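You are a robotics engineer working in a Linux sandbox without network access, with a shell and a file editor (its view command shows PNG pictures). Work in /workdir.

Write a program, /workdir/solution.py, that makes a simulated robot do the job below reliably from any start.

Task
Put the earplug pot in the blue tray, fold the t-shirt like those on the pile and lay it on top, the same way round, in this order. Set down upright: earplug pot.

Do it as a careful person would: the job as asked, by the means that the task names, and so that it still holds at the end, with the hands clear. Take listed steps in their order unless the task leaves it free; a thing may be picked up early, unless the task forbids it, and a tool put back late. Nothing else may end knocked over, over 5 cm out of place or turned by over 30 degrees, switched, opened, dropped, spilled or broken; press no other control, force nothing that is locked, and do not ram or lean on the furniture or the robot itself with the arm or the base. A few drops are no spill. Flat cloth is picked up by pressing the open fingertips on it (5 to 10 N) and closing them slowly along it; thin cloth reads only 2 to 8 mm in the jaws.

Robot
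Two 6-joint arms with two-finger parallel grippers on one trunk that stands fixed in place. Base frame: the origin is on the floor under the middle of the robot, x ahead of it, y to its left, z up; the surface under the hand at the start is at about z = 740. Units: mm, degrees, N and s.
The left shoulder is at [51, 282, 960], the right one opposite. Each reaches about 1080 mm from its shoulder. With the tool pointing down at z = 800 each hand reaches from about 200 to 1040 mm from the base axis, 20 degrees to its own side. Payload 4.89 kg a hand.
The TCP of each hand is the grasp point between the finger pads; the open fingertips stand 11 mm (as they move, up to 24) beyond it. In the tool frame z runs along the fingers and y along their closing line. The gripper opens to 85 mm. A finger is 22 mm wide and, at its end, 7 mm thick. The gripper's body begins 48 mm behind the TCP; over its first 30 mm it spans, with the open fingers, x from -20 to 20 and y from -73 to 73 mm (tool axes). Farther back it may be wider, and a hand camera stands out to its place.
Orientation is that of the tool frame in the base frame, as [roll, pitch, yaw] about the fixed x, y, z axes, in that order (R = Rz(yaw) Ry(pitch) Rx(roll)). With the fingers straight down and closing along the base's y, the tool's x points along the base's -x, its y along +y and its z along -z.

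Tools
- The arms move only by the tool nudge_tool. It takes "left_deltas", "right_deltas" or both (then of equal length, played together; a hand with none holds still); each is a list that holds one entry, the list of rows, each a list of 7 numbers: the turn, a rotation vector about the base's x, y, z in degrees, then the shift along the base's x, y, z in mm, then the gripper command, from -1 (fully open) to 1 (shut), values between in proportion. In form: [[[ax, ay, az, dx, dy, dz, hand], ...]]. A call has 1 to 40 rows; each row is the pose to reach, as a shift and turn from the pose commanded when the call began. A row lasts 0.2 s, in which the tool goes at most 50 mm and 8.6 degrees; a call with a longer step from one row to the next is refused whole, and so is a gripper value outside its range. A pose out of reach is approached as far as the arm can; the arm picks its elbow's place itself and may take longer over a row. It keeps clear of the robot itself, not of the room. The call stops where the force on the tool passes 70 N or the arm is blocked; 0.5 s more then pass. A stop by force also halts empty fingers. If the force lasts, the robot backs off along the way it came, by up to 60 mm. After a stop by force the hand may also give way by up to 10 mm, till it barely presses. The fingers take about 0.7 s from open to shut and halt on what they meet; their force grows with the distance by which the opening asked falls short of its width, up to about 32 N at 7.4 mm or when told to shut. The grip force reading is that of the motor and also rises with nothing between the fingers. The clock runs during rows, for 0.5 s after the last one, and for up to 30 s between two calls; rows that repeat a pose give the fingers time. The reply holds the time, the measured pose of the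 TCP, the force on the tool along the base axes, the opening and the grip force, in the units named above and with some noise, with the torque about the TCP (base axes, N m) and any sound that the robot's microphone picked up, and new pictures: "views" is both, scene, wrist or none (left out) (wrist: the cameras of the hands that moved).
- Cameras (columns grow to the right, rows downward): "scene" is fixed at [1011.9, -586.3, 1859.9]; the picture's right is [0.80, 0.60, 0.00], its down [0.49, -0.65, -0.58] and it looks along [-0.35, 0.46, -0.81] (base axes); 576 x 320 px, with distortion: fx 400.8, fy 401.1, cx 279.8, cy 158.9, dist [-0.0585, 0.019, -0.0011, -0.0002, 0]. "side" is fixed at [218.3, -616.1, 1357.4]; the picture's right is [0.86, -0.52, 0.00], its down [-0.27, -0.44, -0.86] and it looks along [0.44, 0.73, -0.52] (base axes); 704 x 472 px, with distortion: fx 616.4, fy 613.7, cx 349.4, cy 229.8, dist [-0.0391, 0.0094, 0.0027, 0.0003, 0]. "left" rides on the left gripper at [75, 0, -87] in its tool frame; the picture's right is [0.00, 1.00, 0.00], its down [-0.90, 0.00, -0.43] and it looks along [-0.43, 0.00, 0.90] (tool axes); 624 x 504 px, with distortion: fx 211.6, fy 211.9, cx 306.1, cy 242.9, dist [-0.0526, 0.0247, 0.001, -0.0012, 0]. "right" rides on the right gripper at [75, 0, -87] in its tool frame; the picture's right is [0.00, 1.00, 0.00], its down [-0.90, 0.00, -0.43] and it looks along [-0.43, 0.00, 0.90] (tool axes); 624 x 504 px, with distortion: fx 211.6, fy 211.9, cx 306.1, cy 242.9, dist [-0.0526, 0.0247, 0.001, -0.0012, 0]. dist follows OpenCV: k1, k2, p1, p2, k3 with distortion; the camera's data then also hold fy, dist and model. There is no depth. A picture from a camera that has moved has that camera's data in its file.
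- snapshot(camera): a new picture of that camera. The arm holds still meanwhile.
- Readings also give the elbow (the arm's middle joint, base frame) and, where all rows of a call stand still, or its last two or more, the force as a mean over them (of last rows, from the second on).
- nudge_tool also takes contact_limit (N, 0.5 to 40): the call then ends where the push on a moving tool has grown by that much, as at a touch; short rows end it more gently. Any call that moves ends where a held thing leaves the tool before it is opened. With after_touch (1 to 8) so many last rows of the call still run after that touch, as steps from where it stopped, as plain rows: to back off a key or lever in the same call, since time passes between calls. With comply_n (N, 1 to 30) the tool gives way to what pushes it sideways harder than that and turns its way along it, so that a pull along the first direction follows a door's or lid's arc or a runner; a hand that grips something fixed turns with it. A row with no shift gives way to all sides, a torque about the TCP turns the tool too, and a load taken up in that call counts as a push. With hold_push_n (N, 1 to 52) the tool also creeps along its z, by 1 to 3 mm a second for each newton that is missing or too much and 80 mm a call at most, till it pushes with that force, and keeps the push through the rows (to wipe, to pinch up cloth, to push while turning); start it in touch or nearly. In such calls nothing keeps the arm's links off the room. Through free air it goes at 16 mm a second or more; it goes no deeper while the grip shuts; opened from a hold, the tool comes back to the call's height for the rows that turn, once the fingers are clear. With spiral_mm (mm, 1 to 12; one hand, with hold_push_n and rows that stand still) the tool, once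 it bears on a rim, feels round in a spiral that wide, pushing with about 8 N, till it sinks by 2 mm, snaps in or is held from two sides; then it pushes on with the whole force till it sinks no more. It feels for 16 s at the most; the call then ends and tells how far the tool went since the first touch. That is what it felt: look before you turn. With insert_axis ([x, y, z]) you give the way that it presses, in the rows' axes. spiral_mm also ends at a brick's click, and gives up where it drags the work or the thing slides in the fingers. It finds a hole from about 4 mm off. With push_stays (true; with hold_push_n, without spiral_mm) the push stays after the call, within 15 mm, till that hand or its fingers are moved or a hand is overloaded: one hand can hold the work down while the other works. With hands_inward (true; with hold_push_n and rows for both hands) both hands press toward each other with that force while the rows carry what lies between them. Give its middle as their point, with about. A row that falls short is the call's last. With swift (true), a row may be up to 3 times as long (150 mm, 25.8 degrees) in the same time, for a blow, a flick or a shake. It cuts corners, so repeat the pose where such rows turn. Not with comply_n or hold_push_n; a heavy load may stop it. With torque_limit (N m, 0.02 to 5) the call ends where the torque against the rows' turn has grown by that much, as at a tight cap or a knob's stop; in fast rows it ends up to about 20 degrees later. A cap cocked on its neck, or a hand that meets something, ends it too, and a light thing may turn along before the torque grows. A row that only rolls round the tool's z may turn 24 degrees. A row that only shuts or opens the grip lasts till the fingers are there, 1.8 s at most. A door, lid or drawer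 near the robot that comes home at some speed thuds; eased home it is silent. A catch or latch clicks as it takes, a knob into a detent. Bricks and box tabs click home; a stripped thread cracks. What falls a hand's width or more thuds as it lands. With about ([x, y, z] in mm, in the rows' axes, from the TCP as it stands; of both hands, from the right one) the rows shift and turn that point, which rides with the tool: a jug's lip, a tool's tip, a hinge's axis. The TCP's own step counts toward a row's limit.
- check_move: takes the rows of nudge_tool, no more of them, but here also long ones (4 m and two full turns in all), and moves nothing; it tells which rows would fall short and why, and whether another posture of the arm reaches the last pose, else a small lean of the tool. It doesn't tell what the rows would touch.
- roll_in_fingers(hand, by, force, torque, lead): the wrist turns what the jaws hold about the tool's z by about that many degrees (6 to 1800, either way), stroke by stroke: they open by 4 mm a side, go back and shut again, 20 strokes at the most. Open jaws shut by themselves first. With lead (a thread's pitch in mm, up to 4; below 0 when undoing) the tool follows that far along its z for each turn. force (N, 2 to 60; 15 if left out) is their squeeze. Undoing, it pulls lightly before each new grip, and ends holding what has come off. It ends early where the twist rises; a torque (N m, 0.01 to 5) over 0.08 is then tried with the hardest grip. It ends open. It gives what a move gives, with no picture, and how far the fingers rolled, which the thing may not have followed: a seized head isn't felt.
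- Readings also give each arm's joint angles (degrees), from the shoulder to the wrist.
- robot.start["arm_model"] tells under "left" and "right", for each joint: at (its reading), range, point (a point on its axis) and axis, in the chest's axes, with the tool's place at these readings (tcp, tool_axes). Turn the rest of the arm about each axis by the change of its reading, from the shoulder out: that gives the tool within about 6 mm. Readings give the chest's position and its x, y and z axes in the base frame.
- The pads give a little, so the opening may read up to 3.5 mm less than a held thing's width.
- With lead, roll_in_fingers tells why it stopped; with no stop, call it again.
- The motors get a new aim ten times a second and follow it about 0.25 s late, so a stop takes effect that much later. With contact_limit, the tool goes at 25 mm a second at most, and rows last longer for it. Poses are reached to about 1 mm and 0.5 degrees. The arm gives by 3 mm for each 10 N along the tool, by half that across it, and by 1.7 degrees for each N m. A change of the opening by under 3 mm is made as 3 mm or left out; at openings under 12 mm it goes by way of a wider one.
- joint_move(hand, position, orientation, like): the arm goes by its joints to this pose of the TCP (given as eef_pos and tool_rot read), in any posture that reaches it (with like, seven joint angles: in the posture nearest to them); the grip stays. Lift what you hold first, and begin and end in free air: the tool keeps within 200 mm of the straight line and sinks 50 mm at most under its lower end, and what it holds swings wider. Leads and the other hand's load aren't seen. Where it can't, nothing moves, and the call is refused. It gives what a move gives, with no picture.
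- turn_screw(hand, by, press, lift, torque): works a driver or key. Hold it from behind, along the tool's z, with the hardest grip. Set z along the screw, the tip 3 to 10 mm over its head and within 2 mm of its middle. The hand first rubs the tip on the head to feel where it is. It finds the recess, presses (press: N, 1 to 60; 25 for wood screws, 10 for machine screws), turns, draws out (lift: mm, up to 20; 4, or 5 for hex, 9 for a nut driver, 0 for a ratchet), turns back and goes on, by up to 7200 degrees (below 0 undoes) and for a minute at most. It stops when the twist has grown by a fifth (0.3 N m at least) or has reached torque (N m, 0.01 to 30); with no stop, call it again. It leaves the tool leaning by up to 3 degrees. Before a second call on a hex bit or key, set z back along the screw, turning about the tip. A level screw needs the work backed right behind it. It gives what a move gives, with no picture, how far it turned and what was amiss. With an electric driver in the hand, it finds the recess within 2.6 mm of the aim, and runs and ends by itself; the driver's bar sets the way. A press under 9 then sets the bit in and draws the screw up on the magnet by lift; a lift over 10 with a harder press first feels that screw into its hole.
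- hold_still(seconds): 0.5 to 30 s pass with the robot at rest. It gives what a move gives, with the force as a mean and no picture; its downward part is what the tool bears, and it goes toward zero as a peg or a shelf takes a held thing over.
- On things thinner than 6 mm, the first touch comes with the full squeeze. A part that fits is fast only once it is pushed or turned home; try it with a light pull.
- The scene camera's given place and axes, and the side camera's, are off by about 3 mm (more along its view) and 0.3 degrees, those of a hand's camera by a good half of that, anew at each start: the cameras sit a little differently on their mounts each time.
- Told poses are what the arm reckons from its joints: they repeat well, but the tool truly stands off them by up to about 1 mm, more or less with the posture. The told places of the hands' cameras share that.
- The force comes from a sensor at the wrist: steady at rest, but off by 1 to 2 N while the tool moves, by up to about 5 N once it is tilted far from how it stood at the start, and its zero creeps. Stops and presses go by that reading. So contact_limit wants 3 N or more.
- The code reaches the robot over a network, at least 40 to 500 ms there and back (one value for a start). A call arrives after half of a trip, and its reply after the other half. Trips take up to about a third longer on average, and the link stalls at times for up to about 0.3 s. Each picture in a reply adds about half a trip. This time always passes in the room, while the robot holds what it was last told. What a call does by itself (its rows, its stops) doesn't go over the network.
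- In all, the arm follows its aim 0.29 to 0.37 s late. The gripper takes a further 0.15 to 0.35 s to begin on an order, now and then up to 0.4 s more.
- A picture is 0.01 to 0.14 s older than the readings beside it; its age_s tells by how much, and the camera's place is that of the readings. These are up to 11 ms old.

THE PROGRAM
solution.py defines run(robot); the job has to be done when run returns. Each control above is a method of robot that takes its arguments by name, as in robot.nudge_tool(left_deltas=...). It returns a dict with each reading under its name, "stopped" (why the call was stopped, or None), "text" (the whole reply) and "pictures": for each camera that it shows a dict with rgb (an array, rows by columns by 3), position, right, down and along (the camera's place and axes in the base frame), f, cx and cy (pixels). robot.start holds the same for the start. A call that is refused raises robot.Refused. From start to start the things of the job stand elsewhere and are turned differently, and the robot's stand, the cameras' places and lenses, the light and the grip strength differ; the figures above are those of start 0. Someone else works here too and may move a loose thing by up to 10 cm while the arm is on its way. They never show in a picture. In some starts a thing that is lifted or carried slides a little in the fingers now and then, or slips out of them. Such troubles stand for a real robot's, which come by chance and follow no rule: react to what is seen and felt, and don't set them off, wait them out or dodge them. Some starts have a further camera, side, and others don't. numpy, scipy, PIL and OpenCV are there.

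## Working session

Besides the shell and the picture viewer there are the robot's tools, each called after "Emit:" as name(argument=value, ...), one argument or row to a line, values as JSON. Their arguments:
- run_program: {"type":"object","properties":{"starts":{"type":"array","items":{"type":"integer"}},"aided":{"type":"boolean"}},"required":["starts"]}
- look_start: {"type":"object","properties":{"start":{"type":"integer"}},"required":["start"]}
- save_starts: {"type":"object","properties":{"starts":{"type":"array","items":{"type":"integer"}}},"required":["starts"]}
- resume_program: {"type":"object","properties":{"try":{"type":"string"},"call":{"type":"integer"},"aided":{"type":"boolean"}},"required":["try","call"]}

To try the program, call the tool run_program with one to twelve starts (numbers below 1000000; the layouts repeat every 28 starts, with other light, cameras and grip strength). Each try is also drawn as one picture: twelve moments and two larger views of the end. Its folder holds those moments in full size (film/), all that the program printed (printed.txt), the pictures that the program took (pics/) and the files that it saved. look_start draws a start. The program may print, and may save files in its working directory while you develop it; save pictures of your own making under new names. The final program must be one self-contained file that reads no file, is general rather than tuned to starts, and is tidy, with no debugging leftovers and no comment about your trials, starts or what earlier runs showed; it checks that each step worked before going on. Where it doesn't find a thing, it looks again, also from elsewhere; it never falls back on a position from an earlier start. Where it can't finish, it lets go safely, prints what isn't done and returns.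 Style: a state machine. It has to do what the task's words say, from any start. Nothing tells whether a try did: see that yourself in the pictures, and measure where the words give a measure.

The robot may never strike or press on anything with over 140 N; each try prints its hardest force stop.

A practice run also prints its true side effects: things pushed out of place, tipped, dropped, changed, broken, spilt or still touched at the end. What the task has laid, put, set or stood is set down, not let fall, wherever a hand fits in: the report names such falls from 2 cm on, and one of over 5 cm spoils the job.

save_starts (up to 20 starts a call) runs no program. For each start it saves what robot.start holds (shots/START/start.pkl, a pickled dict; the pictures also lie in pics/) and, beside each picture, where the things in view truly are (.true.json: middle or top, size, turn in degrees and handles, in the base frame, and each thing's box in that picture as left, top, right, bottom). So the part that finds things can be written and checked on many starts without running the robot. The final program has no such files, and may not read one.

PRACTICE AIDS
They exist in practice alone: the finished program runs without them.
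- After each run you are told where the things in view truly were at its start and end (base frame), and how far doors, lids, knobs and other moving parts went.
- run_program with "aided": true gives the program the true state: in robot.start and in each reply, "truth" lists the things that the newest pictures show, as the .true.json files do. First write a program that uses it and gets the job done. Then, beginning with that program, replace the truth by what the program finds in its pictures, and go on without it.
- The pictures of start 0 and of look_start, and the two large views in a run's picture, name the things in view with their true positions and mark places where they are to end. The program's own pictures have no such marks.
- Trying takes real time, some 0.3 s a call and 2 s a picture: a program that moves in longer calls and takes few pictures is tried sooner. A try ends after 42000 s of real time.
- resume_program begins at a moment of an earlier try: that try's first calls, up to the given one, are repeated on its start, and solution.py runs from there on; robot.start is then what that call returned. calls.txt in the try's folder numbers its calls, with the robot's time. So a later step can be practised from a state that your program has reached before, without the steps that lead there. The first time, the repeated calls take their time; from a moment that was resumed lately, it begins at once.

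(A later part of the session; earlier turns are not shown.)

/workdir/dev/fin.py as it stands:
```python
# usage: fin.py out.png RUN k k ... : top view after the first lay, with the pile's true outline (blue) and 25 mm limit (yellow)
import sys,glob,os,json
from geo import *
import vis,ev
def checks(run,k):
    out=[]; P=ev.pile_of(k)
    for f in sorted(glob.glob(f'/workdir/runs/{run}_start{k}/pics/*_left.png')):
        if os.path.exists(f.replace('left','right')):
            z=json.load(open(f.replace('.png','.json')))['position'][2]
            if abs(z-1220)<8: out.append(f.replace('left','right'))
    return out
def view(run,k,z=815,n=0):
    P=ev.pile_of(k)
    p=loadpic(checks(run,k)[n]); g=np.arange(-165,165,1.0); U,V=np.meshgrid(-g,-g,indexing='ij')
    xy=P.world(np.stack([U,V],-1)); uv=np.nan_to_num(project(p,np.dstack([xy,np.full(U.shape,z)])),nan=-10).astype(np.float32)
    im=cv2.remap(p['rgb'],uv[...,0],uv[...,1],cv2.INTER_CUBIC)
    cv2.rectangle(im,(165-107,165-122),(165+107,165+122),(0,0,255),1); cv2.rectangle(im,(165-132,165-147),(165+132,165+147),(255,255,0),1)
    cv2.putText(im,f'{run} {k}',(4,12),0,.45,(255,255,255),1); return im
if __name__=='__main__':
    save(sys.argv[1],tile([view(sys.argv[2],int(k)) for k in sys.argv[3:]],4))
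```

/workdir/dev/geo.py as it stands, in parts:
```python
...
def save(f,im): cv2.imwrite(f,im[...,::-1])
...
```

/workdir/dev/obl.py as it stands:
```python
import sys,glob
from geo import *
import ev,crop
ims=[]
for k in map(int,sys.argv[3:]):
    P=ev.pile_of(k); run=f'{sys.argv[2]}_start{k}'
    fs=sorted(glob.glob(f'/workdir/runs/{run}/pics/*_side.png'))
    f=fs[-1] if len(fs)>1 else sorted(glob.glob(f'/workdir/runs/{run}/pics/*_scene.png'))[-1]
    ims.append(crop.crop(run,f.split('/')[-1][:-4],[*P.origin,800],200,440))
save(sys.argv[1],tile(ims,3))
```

View /workdir/dev/o.png

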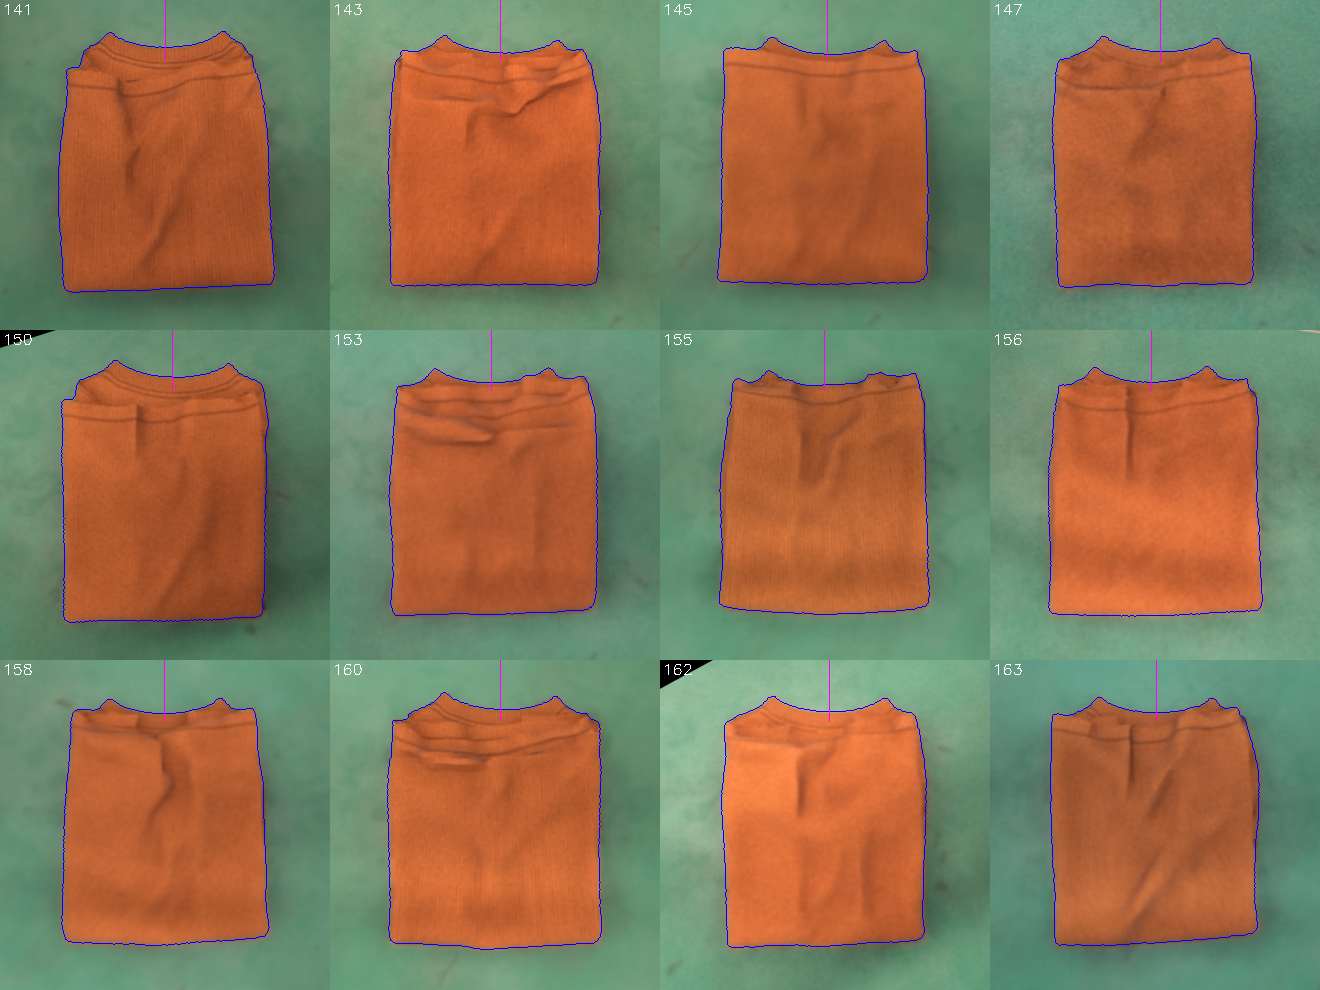

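```bash
cd /workdir/dev; python obl.py o.png 030 141 143 145 147 150 153 155 156 158 160 162 163 | tail -3
```

```text
(no output)
```

View /workdir/dev/o.png

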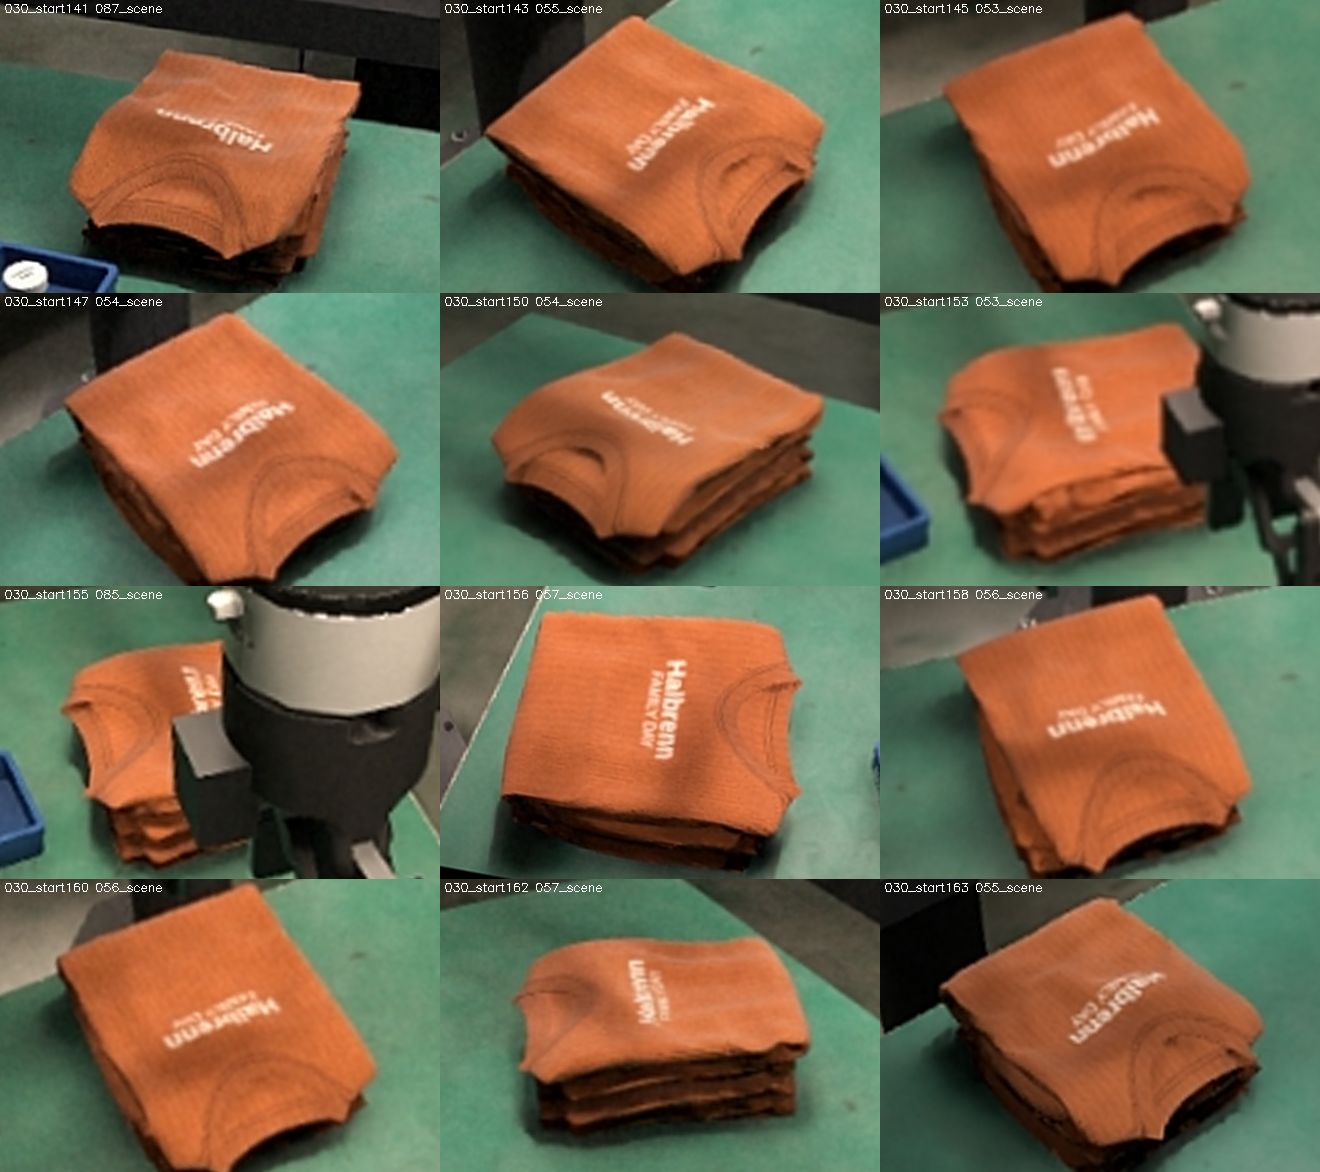

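```bash
cd /workdir/dev; ls /workdir/runs/030_start141/pics | grep png | sed -n 27,52p | tr '\n' ' '; python - <<'E'
from PIL import Image
import glob
L=['141/pics/023_right','141/pics/032_right','141/pics/046_left','155/pics/021_right','155/pics/030_right','155/pics/043_left']
o=Image.new('RGB',(1248,672))
for i,n in enumerate(L):
    im=Image.open(f'/workdir/runs/030_start{n}.png').convert('RGB'); im.thumbnail((416,336)); o.paste(im,(416*(i%3),336*(i//3)))
o.save('o.png')
E
```

```text
022_left.png 022_right.png 022_scene.png 023_right.png 032_right.png 032_scene.png 033_left.png 033_right.png 033_scene.png 037_left.png 037_right.png 037_scene.png 038_right.png 042_right.png 042_scene.png 045_right.png 045_scene.png 046_left.png 046_right.png 046_scene.png 047_scene.png 054_left.png 054_right.png 054_scene.png 055_scene.png 060_left.png 
```

View /workdir/dev/o.png

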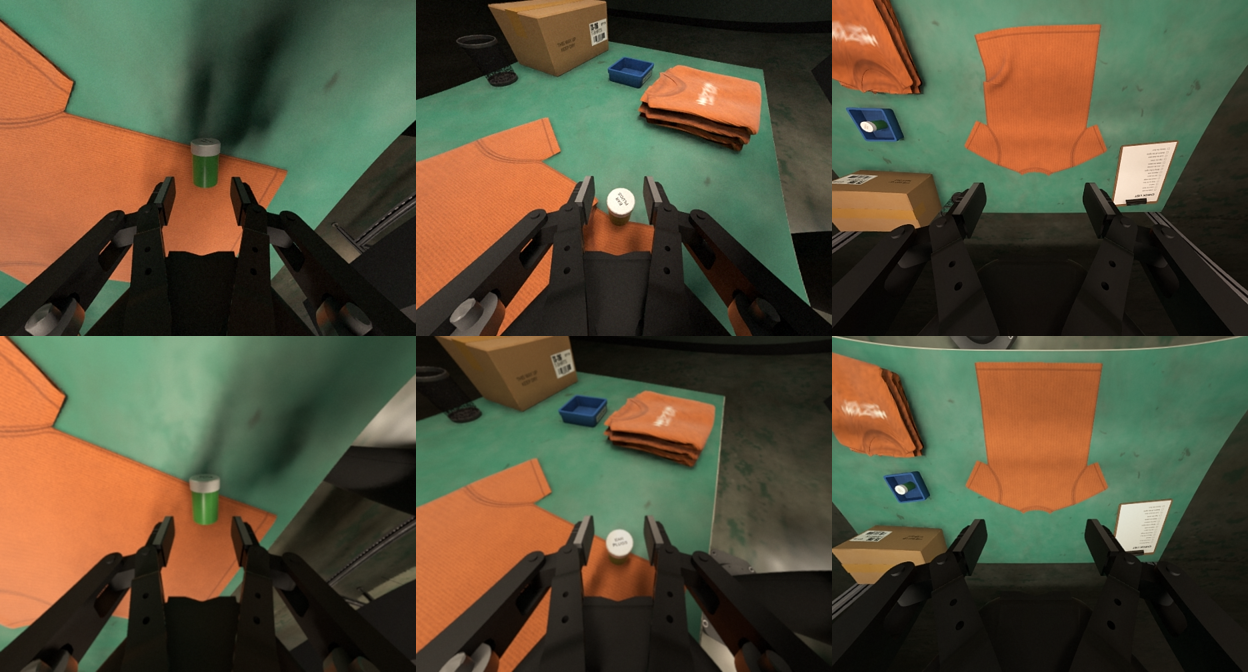

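```bash
cd /workdir; cmp solution.py dev/solution_030.py && echo same
```

```text
same
```

Emit:
run_program(
  starts=[168,170,172,174,176,177,179,180,24,25,26,27],
)

```text
start 168: the program ran to its end; ended at 140 s after 43 calls; force stops 0; side effects: none; picture: runs/032_start168/film.png
truly, at the start (base frame, mm): earplug pot middle [800.0, -77.0, 766.0], turned -107.0 degrees; tray top [749.0, -209.0, 744.0], turned -67.0 degrees; small t-shirt middle [587.0, 254.0, 742.0], its own corners (two of the hem, then the upper outer ends) [[340.0, 55.0, 742.0], [316.0, 419.0, 742.0], [695.0, 537.0, 743.0], [732.0, -11.0, 743.0]], the middle of its top edge [810.0, 270.0, 742.0], 100% lying open; folded t-shirt middle [497.0, -256.0, 792.0], turned -84.0 degrees; folded t-shirt middle [504.0, -244.0, 771.0], turned -83.0 degrees; folded t-shirt middle [499.0, -253.0, 750.0], turned -85.0 degrees; blue tray middle [749.0, -209.0, 757.0], turned -67.0 degrees
truly, at the end (base frame, mm): earplug pot middle [748.0, -207.0, 770.0], turned -117.0 degrees; tray top [749.0, -209.0, 744.0], turned -67.0 degrees; small t-shirt middle [490.0, -251.0, 813.0], its own corners (two of the hem, then the upper outer ends) [[587.0, -185.0, 812.0], [603.0, -294.0, 810.0], [530.0, -201.0, 815.0], [541.0, -280.0, 816.0]], the middle of its top edge [615.0, -232.0, 801.0], 29% lying open; folded t-shirt middle [497.0, -256.0, 792.0], turned -84.0 degrees; folded t-shirt middle [504.0, -244.0, 771.0], turned -83.0 degrees; folded t-shirt middle [499.0, -253.0, 750.0], turned -85.0 degrees; blue tray middle [749.0, -209.0, 757.0], turned -67.0 degrees
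Done.

start 170: the program ran to its end; ended at 154 s after 45 calls; force stops 0; side effects: none; picture: runs/032_start170/film.png
truly, at the start (base frame, mm): earplug pot middle [733.0, -162.0, 766.0], turned -133.0 degrees; tray top [772.0, -320.0, 744.0], turned -98.0 degrees; small t-shirt middle [638.0, 222.0, 742.0], its own corners (two of the hem, then the upper outer ends) [[378.0, 40.0, 742.0], [379.0, 405.0, 742.0], [765.0, 496.0, 743.0], [764.0, -53.0, 743.0]], the middle of its top edge [862.0, 221.0, 742.0], 100% lying open; folded t-shirt middle [511.0, -250.0, 792.0], turned -91.0 degrees; folded t-shirt middle [516.0, -244.0, 771.0], turned -90.0 degrees; folded t-shirt middle [510.0, -253.0, 750.0], turned -92.0 degrees; blue tray middle [772.0, -320.0, 757.0], turned -98.0 degrees
truly, at the end (base frame, mm): earplug pot middle [771.0, -322.0, 770.0], turned -133.0 degrees; tray top [772.0, -320.0, 744.0], turned -98.0 degrees; small t-shirt middle [504.0, -254.0, 814.0], its own corners (two of the hem, then the upper outer ends) [[612.0, -212.0, 815.0], [615.0, -325.0, 811.0], [538.0, -208.0, 818.0], [541.0, -304.0, 822.0]], the middle of its top edge [628.0, -264.0, 803.0], 28% lying open; folded t-shirt middle [511.0, -250.0, 792.0], turned -91.0 degrees; folded t-shirt middle [516.0, -244.0, 771.0], turned -90.0 degrees; folded t-shirt middle [510.0, -253.0, 750.0], turned -92.0 degrees; blue tray middle [772.0, -320.0, 757.0], turned -98.0 degrees
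Done.

start 172: the program ran to its end; ended at 155 s after 44 calls; force stops 0; side effects: none; picture: runs/032_start172/film.png
truly, at the start (base frame, mm): earplug pot middle [803.0, -99.0, 766.0], turned 36.0 degrees; tray top [819.0, -235.0, 744.0], turned -86.0 degrees; small t-shirt middle [669.0, 282.0, 742.0], its own corners (two of the hem, then the upper outer ends) [[400.0, 114.0, 742.0], [419.0, 478.0, 742.0], [810.0, 550.0, 743.0], [781.0, 2.0, 743.0]], the middle of its top edge [893.0, 271.0, 742.0], 100% lying open; folded t-shirt middle [547.0, -110.0, 792.0], turned -93.0 degrees; folded t-shirt middle [551.0, -106.0, 771.0], turned -92.0 degrees; folded t-shirt middle [545.0, -114.0, 750.0], turned -94.0 degrees; blue tray middle [819.0, -235.0, 757.0], turned -86.0 degrees
truly, at the end (base frame, mm): earplug pot middle [821.0, -234.0, 770.0], turned 47.0 degrees; tray top [819.0, -235.0, 744.0], turned -86.0 degrees; small t-shirt middle [540.0, -110.0, 815.0], its own corners (two of the hem, then the upper outer ends) [[651.0, -73.0, 807.0], [638.0, -173.0, 819.0], [574.0, -67.0, 818.0], [589.0, -152.0, 831.0]], the middle of its top edge [665.0, -106.0, 802.0], 28% lying open; folded t-shirt middle [547.0, -110.0, 792.0], turned -93.0 degrees; folded t-shirt middle [551.0, -106.0, 771.0], turned -92.0 degrees; folded t-shirt middle [545.0, -114.0, 750.0], turned -94.0 degrees; blue tray middle [819.0, -235.0, 757.0], turned -86.0 degrees
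Done.

start 174: the program ran to its end; ended at 150 s after 44 calls; force stops 0; side effects: none; picture: runs/032_start174/film.png
truly, at the start (base frame, mm): earplug pot middle [853.0, -108.0, 766.0], turned -40.0 degrees; tray top [770.0, -310.0, 744.0], turned -114.0 degrees; small t-shirt middle [709.0, 213.0, 742.0], its own corners (two of the hem, then the upper outer ends) [[448.0, 32.0, 742.0], [451.0, 397.0, 742.0], [838.0, 486.0, 743.0], [834.0, -62.0, 743.0]], the middle of its top edge [933.0, 211.0, 742.0], 100% lying open; folded t-shirt middle [528.0, -282.0, 792.0], turned -85.0 degrees; folded t-shirt middle [535.0, -271.0, 771.0], turned -83.0 degrees; folded t-shirt middle [530.0, -280.0, 750.0], turned -86.0 degrees; blue tray middle [770.0, -310.0, 757.0], turned -114.0 degrees
truly, at the end (base frame, mm): earplug pot middle [771.0, -312.0, 770.0], turned -39.0 degrees; tray top [770.0, -310.0, 744.0], turned -114.0 degrees; small t-shirt middle [525.0, -290.0, 814.0], its own corners (two of the hem, then the upper outer ends) [[611.0, -230.0, 817.0], [633.0, -343.0, 807.0], [564.0, -261.0, 817.0], [574.0, -328.0, 826.0]], the middle of its top edge [650.0, -270.0, 800.0], 28% lying open; folded t-shirt middle [528.0, -282.0, 792.0], turned -85.0 degrees; folded t-shirt middle [535.0, -271.0, 771.0], turned -83.0 degrees; folded t-shirt middle [530.0, -280.0, 750.0], turned -86.0 degrees; blue tray middle [770.0, -310.0, 757.0], turned -114.0 degrees
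Done.

start 176: the program ran to its end; ended at 147 s after 44 calls; force stops 0; side effects: none; picture: runs/032_start176/film.png
truly, at the start (base frame, mm): earplug pot middle [739.0, 54.0, 766.0], turned 106.0 degrees; tray top [910.0, -103.0, 744.0], turned -87.0 degrees; small t-shirt middle [759.0, 300.0, 742.0], its own corners (two of the hem, then the upper outer ends) [[499.0, 117.0, 742.0], [499.0, 482.0, 743.0], [886.0, 574.0, 743.0], [886.0, 25.0, 743.0]], the middle of its top edge [983.0, 300.0, 742.0], 100% lying open; folded t-shirt middle [645.0, -171.0, 792.0], turned -102.0 degrees; folded t-shirt middle [650.0, -176.0, 771.0], turned -101.0 degrees; folded t-shirt middle [644.0, -179.0, 750.0], turned -104.0 degrees
truly, at the end (base frame, mm): earplug pot middle [912.0, -106.0, 770.0], turned 91.0 degrees; tray top [910.0, -103.0, 744.0], turned -87.0 degrees; small t-shirt middle [637.0, -172.0, 814.0], its own corners (two of the hem, then the upper outer ends) [[751.0, -142.0, 810.0], [725.0, -242.0, 812.0], [683.0, -130.0, 813.0], [668.0, -229.0, 822.0]], the middle of its top edge [766.0, -199.0, 797.0], 29% lying open; folded t-shirt middle [645.0, -171.0, 792.0], turned -102.0 degrees; folded t-shirt middle [650.0, -176.0, 771.0], turned -101.0 degrees; folded t-shirt middle [644.0, -179.0, 750.0], turned -104.0 degrees; blue tray middle [910.0, -103.0, 757.0], turned -87.0 degrees
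Done.

start 177: the program ran to its end; ended at 141 s after 43 calls; force stops 0; side effects: none; picture: runs/032_start177/film.png
truly, at the start (base frame, mm): earplug pot middle [789.0, -69.0, 766.0], turned 152.0 degrees; tray top [771.0, -194.0, 744.0], turned -96.0 degrees; small t-shirt middle [595.0, 275.0, 742.0], its own corners (two of the hem, then the upper outer ends) [[325.0, 109.0, 742.0], [347.0, 473.0, 742.0], [738.0, 542.0, 743.0], [705.0, -6.0, 743.0]], the middle of its top edge [819.0, 262.0, 742.0], 100% lying open; folded t-shirt middle [501.0, -198.0, 792.0], turned -97.0 degrees; folded t-shirt middle [505.0, -198.0, 771.0], turned -96.0 degrees; folded t-shirt middle [499.0, -205.0, 750.0], turned -98.0 degrees; blue tray middle [771.0, -194.0, 757.0], turned -96.0 degrees
truly, at the end (base frame, mm): earplug pot middle [771.0, -193.0, 770.0], turned 122.0 degrees; tray top [771.0, -194.0, 744.0], turned -96.0 degrees; small t-shirt middle [494.0, -197.0, 813.0], its own corners (two of the hem, then the upper outer ends) [[609.0, -137.0, 807.0], [592.0, -268.0, 811.0], [549.0, -176.0, 810.0], [542.0, -244.0, 817.0]], the middle of its top edge [622.0, -208.0, 801.0], 29% lying open; folded t-shirt middle [501.0, -198.0, 792.0], turned -97.0 degrees; folded t-shirt middle [505.0, -198.0, 771.0], turned -96.0 degrees; folded t-shirt middle [499.0, -205.0, 750.0], turned -98.0 degrees; blue tray middle [771.0, -194.0, 757.0], turned -96.0 degrees
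Done.

start 179: the program ran to its end; ended at 156 s after 44 calls; force stops 0; side effects: none; picture: runs/032_start179/film.png
truly, at the start (base frame, mm): earplug pot middle [652.0, 11.0, 766.0], turned -32.0 degrees; tray top [820.0, -202.0, 744.0], turned -83.0 degrees; small t-shirt middle [702.0, 281.0, 742.0], its own corners (two of the hem, then the upper outer ends) [[449.0, 90.0, 742.0], [436.0, 454.0, 742.0], [819.0, 560.0, 743.0], [838.0, 11.0, 743.0]], the middle of its top edge [926.0, 289.0, 742.0], 100% lying open; folded t-shirt middle [558.0, -166.0, 792.0], turned -90.0 degrees; folded t-shirt middle [565.0, -160.0, 771.0], turned -89.0 degrees; folded t-shirt middle [557.0, -168.0, 750.0], turned -91.0 degrees; blue tray middle [820.0, -202.0, 757.0], turned -83.0 degrees
truly, at the end (base frame, mm): earplug pot middle [817.0, -201.0, 770.0], turned 18.0 degrees; tray top [820.0, -202.0, 744.0], turned -83.0 degrees; small t-shirt middle [544.0, -167.0, 815.0], its own corners (two of the hem, then the upper outer ends) [[642.0, -117.0, 812.0], [633.0, -236.0, 807.0], [593.0, -141.0, 817.0], [610.0, -190.0, 829.0]], the middle of its top edge [677.0, -148.0, 803.0], 30% lying open; folded t-shirt middle [558.0, -166.0, 792.0], turned -90.0 degrees; folded t-shirt middle [565.0, -160.0, 771.0], turned -89.0 degrees; folded t-shirt middle [557.0, -168.0, 750.0], turned -91.0 degrees; blue tray middle [820.0, -202.0, 757.0], turned -83.0 degrees
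Done.

start 180: the program ran to its end; ended at 147 s after 44 calls; force stops 0; side effects: none; picture: runs/032_start180/film.png
truly, at the start (base frame, mm): earplug pot middle [740.0, -71.0, 766.0], turned -66.0 degrees; tray top [849.0, -263.0, 744.0], turned -64.0 degrees; small t-shirt middle [683.0, 259.0, 742.0], its own corners (two of the hem, then the upper outer ends) [[410.0, 98.0, 742.0], [439.0, 462.0, 742.0], [832.0, 522.0, 743.0], [787.0, -25.0, 742.0]], the middle of its top edge [906.0, 241.0, 742.0], 100% lying open; folded t-shirt middle [574.0, -233.0, 792.0], turned -97.0 degrees; folded t-shirt middle [579.0, -233.0, 771.0], turned -96.0 degrees; folded t-shirt middle [573.0, -240.0, 750.0], turned -99.0 degrees; blue tray middle [849.0, -263.0, 757.0], turned -64.0 degrees
truly, at the end (base frame, mm): earplug pot middle [848.0, -260.0, 770.0], turned -66.0 degrees; tray top [849.0, -263.0, 744.0], turned -64.0 degrees; small t-shirt middle [567.0, -233.0, 814.0], its own corners (two of the hem, then the upper outer ends) [[675.0, -198.0, 812.0], [649.0, -308.0, 808.0], [622.0, -198.0, 820.0], [616.0, -284.0, 820.0]], the middle of its top edge [692.0, -245.0, 803.0], 28% lying open; folded t-shirt middle [574.0, -233.0, 792.0], turned -97.0 degrees; folded t-shirt middle [579.0, -233.0, 771.0], turned -96.0 degrees; folded t-shirt middle [573.0, -240.0, 750.0], turned -99.0 degrees; blue tray middle [849.0, -263.0, 757.0], turned -64.0 degrees
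Done.

start 24: the program ran to its end; ended at 161 s after 45 calls; force stops 0; side effects: none; picture: runs/032_start24/film.png
truly, at the start (base frame, mm): earplug pot middle [828.0, -6.0, 766.0], turned 73.0 degrees; tray top [899.0, -123.0, 744.0], turned -120.0 degrees; small t-shirt middle [726.0, 358.0, 742.0], its own corners (two of the hem, then the upper outer ends) [[466.0, 176.0, 742.0], [467.0, 541.0, 742.0], [853.0, 632.0, 743.0], [852.0, 83.0, 743.0]], the middle of its top edge [950.0, 357.0, 742.0], 100% lying open; folded t-shirt middle [619.0, -57.0, 792.0], turned -78.0 degrees; folded t-shirt middle [625.0, -46.0, 771.0], turned -77.0 degrees; folded t-shirt middle [621.0, -53.0, 750.0], turned -80.0 degrees; blue tray middle [899.0, -123.0, 757.0], turned -120.0 degrees
truly, at the end (base frame, mm): earplug pot middle [898.0, -125.0, 770.0], turned 72.0 degrees; tray top [899.0, -123.0, 744.0], turned -120.0 degrees; small t-shirt middle [604.0, -61.0, 813.0], its own corners (two of the hem, then the upper outer ends) [[675.0, 21.0, 807.0], [714.0, -95.0, 806.0], [642.0, -12.0, 808.0], [666.0, -92.0, 825.0]], the middle of its top edge [736.0, -34.0, 804.0], 30% lying open; folded t-shirt middle [619.0, -57.0, 792.0], turned -78.0 degrees; folded t-shirt middle [625.0, -46.0, 771.0], turned -77.0 degrees; folded t-shirt middle [621.0, -53.0, 750.0], turned -80.0 degrees; blue tray middle [899.0, -123.0, 757.0], turned -120.0 degrees
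Done.

start 25: the program ran to its end; ended at 161 s after 44 calls; force stops 0; side effects: none; picture: runs/032_start25/film.png
truly, at the start (base frame, mm): earplug pot middle [920.0, 91.0, 766.0], turned 43.0 degrees; tray top [831.0, -125.0, 744.0], turned -88.0 degrees; small t-shirt middle [670.0, 330.0, 742.0], its own corners (two of the hem, then the upper outer ends) [[420.0, 135.0, 742.0], [401.0, 499.0, 742.0], [782.0, 611.0, 743.0], [811.0, 63.0, 743.0]], the middle of its top edge [894.0, 342.0, 742.0], 100% lying open; folded t-shirt middle [568.0, -73.0, 792.0], turned -88.0 degrees; folded t-shirt middle [576.0, -65.0, 771.0], turned -87.0 degrees; folded t-shirt middle [568.0, -74.0, 750.0], turned -90.0 degrees; blue tray middle [831.0, -125.0, 757.0], turned -88.0 degrees
truly, at the end (base frame, mm): earplug pot middle [837.0, -125.0, 770.0], turned 32.0 degrees; tray top [831.0, -125.0, 744.0], turned -88.0 degrees; small t-shirt middle [560.0, -76.0, 816.0], its own corners (two of the hem, then the upper outer ends) [[655.0, -27.0, 816.0], [665.0, -135.0, 810.0], [607.0, -43.0, 822.0], [614.0, -105.0, 823.0]], the middle of its top edge [684.0, -63.0, 803.0], 28% lying open; folded t-shirt middle [568.0, -73.0, 792.0], turned -88.0 degrees; folded t-shirt middle [576.0, -65.0, 771.0], turned -87.0 degrees; folded t-shirt middle [568.0, -74.0, 750.0], turned -90.0 degrees; blue tray middle [831.0, -125.0, 757.0], turned -88.0 degrees
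Done.

start 26: the program ran to its end; ended at 143 s after 44 calls; force stops 0; side effects: none; picture: runs/032_start26/film.png
truly, at the start (base frame, mm): earplug pot middle [795.0, -191.0, 766.0], turned 176.0 degrees; tray top [864.0, -351.0, 744.0], turned -66.0 degrees; small t-shirt middle [736.0, 193.0, 742.0], its own corners (two of the hem, then the upper outer ends) [[478.0, 8.0, 742.0], [475.0, 373.0, 742.0], [860.0, 469.0, 743.0], [866.0, -80.0, 743.0]], the middle of its top edge [960.0, 195.0, 742.0], 100% lying open; folded t-shirt middle [568.0, -248.0, 792.0], turned -87.0 degrees; folded t-shirt middle [576.0, -239.0, 771.0], turned -86.0 degrees; folded t-shirt middle [570.0, -248.0, 750.0], turned -88.0 degrees; blue tray middle [864.0, -351.0, 757.0], turned -66.0 degrees
truly, at the end (base frame, mm): earplug pot middle [863.0, -350.0, 770.0], turned 175.0 degrees; tray top [864.0, -351.0, 744.0], turned -66.0 degrees; small t-shirt middle [555.0, -247.0, 814.0], its own corners (two of the hem, then the upper outer ends) [[650.0, -159.0, 809.0], [665.0, -284.0, 817.0], [590.0, -214.0, 808.0], [609.0, -285.0, 819.0]], the middle of its top edge [683.0, -234.0, 804.0], 29% lying open; folded t-shirt middle [568.0, -248.0, 792.0], turned -87.0 degrees; folded t-shirt middle [576.0, -239.0, 771.0], turned -86.0 degrees; folded t-shirt middle [570.0, -248.0, 750.0], turned -88.0 degrees; blue tray middle [864.0, -351.0, 757.0], turned -66.0 degrees
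Done.

start 27: the program ran to its end; ended at 150 s after 44 calls; force stops 0; side effects: none; picture: runs/032_start27/film.png
truly, at the start (base frame, mm): earplug pot middle [683.0, -61.0, 766.0], turned -68.0 degrees; tray top [754.0, -245.0, 744.0], turned -88.0 degrees; small t-shirt middle [678.0, 259.0, 742.0], its own corners (two of the hem, then the upper outer ends) [[446.0, 42.0, 742.0], [396.0, 404.0, 742.0], [765.0, 548.0, 743.0], [842.0, 5.0, 743.0]], the middle of its top edge [900.0, 290.0, 742.0], 100% lying open; folded t-shirt middle [519.0, -250.0, 792.0], turned -92.0 degrees; folded t-shirt middle [523.0, -246.0, 771.0], turned -91.0 degrees; folded t-shirt middle [517.0, -254.0, 750.0], turned -93.0 degrees; blue tray middle [754.0, -245.0, 757.0], turned -88.0 degrees
truly, at the end (base frame, mm): earplug pot middle [753.0, -246.0, 770.0], turned -68.0 degrees; tray top [754.0, -245.0, 744.0], turned -88.0 degrees; small t-shirt middle [515.0, -259.0, 815.0], its own corners (two of the hem, then the upper outer ends) [[609.0, -202.0, 809.0], [594.0, -331.0, 816.0], [563.0, -232.0, 819.0], [580.0, -306.0, 828.0]], the middle of its top edge [645.0, -267.0, 793.0], 29% lying open; folded t-shirt middle [519.0, -250.0, 792.0], turned -92.0 degrees; folded t-shirt middle [523.0, -246.0, 771.0], turned -91.0 degrees; folded t-shirt middle [517.0, -254.0, 750.0], turned -93.0 degrees; blue tray middle [754.0, -245.0, 757.0], turned -88.0 degrees
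Done.
```

Emit:
save_starts(
  starts=[24,25,26,27],
)

```text
shots/24: start.pkl, pics/000_scene.true.json, pics/000_right.true.json, pics/000_left.true.json, pics/000_side.true.json
shots/25: start.pkl, pics/000_scene.true.json, pics/000_right.true.json, pics/000_left.true.json, pics/000_side.true.json
shots/26: start.pkl, pics/000_scene.true.json, pics/000_right.true.json, pics/000_left.true.json, pics/000_side.true.json
shots/27: start.pkl, pics/000_scene.true.json, pics/000_right.true.json, pics/000_left.true.json, pics/000_side.true.json
```

```bash
cd /workdir/dev; python fin.py o.png 032 168 170 172 174 176 177 179 180 24 25 26 27 | tail -3 | cut -c1-200; python obl.py o2.png 032 168 170 172 174 176 177 179 180 24 25 26 27; python ex2.py 032 | head -16 | cut -c1-200; python ex.py 032 | tail -15 | cut -c1-200
```

```text
032 168.0   0.2  -0.9   1.4 235.4 207.4  -8.3  10.8  -0.6   3.5   4.7   3.0  -1.2 206.5   9.5 218.9   5.0 -121.7
032 170.0  -3.2  -2.3   0.9 238.4 210.1 -11.7   9.2  -0.8   1.3   1.0   3.0  -3.1 212.1  -8.3 220.0  -0.8 -122.8
032 172.0  -4.2  -0.1   1.0 234.5 206.8 -12.3  11.2  -0.5   0.7   0.0   3.0  -4.3 207.6   9.4 209.3   4.6 -119.1
032 174.0  -1.7  -3.5   1.5 235.4 207.5 -10.2   7.7  -0.3   3.4   4.1   3.0  -9.9 211.4  -8.0 214.7   8.2 -121.1
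032 176.0  -0.7  -4.9   0.7 236.5 208.0  -8.8   5.6  -0.6   2.2  -4.0   3.0  -7.7 210.2  -5.0 209.9   7.1 -127.4
032 177.0   0.6   0.7   1.0 234.9 206.8  -7.6  12.4  -0.3   0.9  -2.2   3.0  -0.2 206.8   5.9 221.1  -6.5 -125.2
032 179.0  -3.0  -2.0   0.9 238.0 210.1 -11.3   9.1  -0.6   2.0   1.3   3.0  -2.1 207.6  -4.3 227.7  -3.7 -114.8
032 180.0  -0.8  -0.9   0.3 235.4 207.3  -8.7  11.0  -1.1   1.6  -2.2   3.0   1.7 205.3  -1.1 217.8  14.6 -124.4
032  24.0  -3.4  -2.4   1.1 236.6 208.4 -11.6   8.9  -0.6   3.6   4.3   3.0  -4.8 206.2   1.5 224.9   8.6 -124.4
032  25.0  -4.1  -4.8   0.5 235.4 207.4 -11.7   6.8  -1.2   2.7   2.2   3.0  -5.5 206.3  -4.2 213.7  -0.8 -132.2
032  26.0  -2.2  -3.0   1.4 235.9 208.1 -10.9   6.9  -0.4   3.5   2.8   3.0  -8.0 208.8  12.3 223.0   4.8 -129.9
032  27.0  -3.1  -2.5   0.7 235.4 207.7 -11.2   8.8  -0.7   0.7   0.0   3.0  -6.0 200.0 -10.4 214.5  14.1 -125.4
      k   boxU  boxV boxYaw  L     W    prU   prV  prYaw meanU meanV  n   foldV foldW shV  shW  laidYaw backM
mean 124.8  -2.1  -2.2   0.9 236.0 208.0 -10.4   9.0  -0.6   2.2   1.0   3.0  -4.3 207.4  -0.2 218.0   4.6 -124.0
sd    70.3   1.6   1.7   0.4   1.1   1.0   1.5   2.0   0.3   1.1   2.7   0.0   3.3   3.0   7.5   5.5   6.3   4.5
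[[ 1.    0.31  0.3  -0.28  0.35  0.26 -0.04]
032   168   241   210   250  -119  -119  -116  -120   125    14     7     3   119  -105   497  -256     6
032   170   242   205   244  -120  -127  -128  -128   123     5    -4    -4   103  -118   511  -250    -1
032   172   243   205   245  -122  -122  -120  -123   121     9     7     4   114  -108   547  -110    -3
032   174   238   207   248  -117  -119  -118  -119   124    16    -1     1    99  -116   528  -282     5
032   176   245   204   253  -122  -125  -123  -126   125    17    -6     1   100  -113   645  -171   -12
032   177   244   204   252  -122  -121  -120  -122   130    13     6     3   116  -105   501  -198    -7
032   179   249   204   258  -132  -133  -131  -134   128    12     9     4   110  -118   558  -166     0
032   180   241   201   250  -122  -125  -122  -125   121    13     7    -0   108  -110   574  -233    -7
032    24   251   212   260  -137  -135  -132  -138   123     8    -0    -1   114  -111   619   -57    12
032    25   238   202   245  -121  -124  -124  -125   120     8     3     1   103  -111   568   -73     2
032    26   240   204   248  -131  -126  -121  -131   124     6     1     5   124  -112   568  -248     3
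032    27   255   206   264  -116  -124  -123  -126   125    23    -6    -4    97  -118   519  -250    -2
        k     L     W   Lptp  backL backM backR umin umax  prU   prV  prYaw vmax  vmin  px py pyaw
mean   125   244   205   251  -123  -125  -123  -127   124    12     2     1   109  -112   553  -191    -0
sd    70.3   5.1   3.1   6.1   6.2   4.6   4.8   5.3   2.7   5.0   5.1   2.7   8.3   4.6  43.9  73.0   6.3
```

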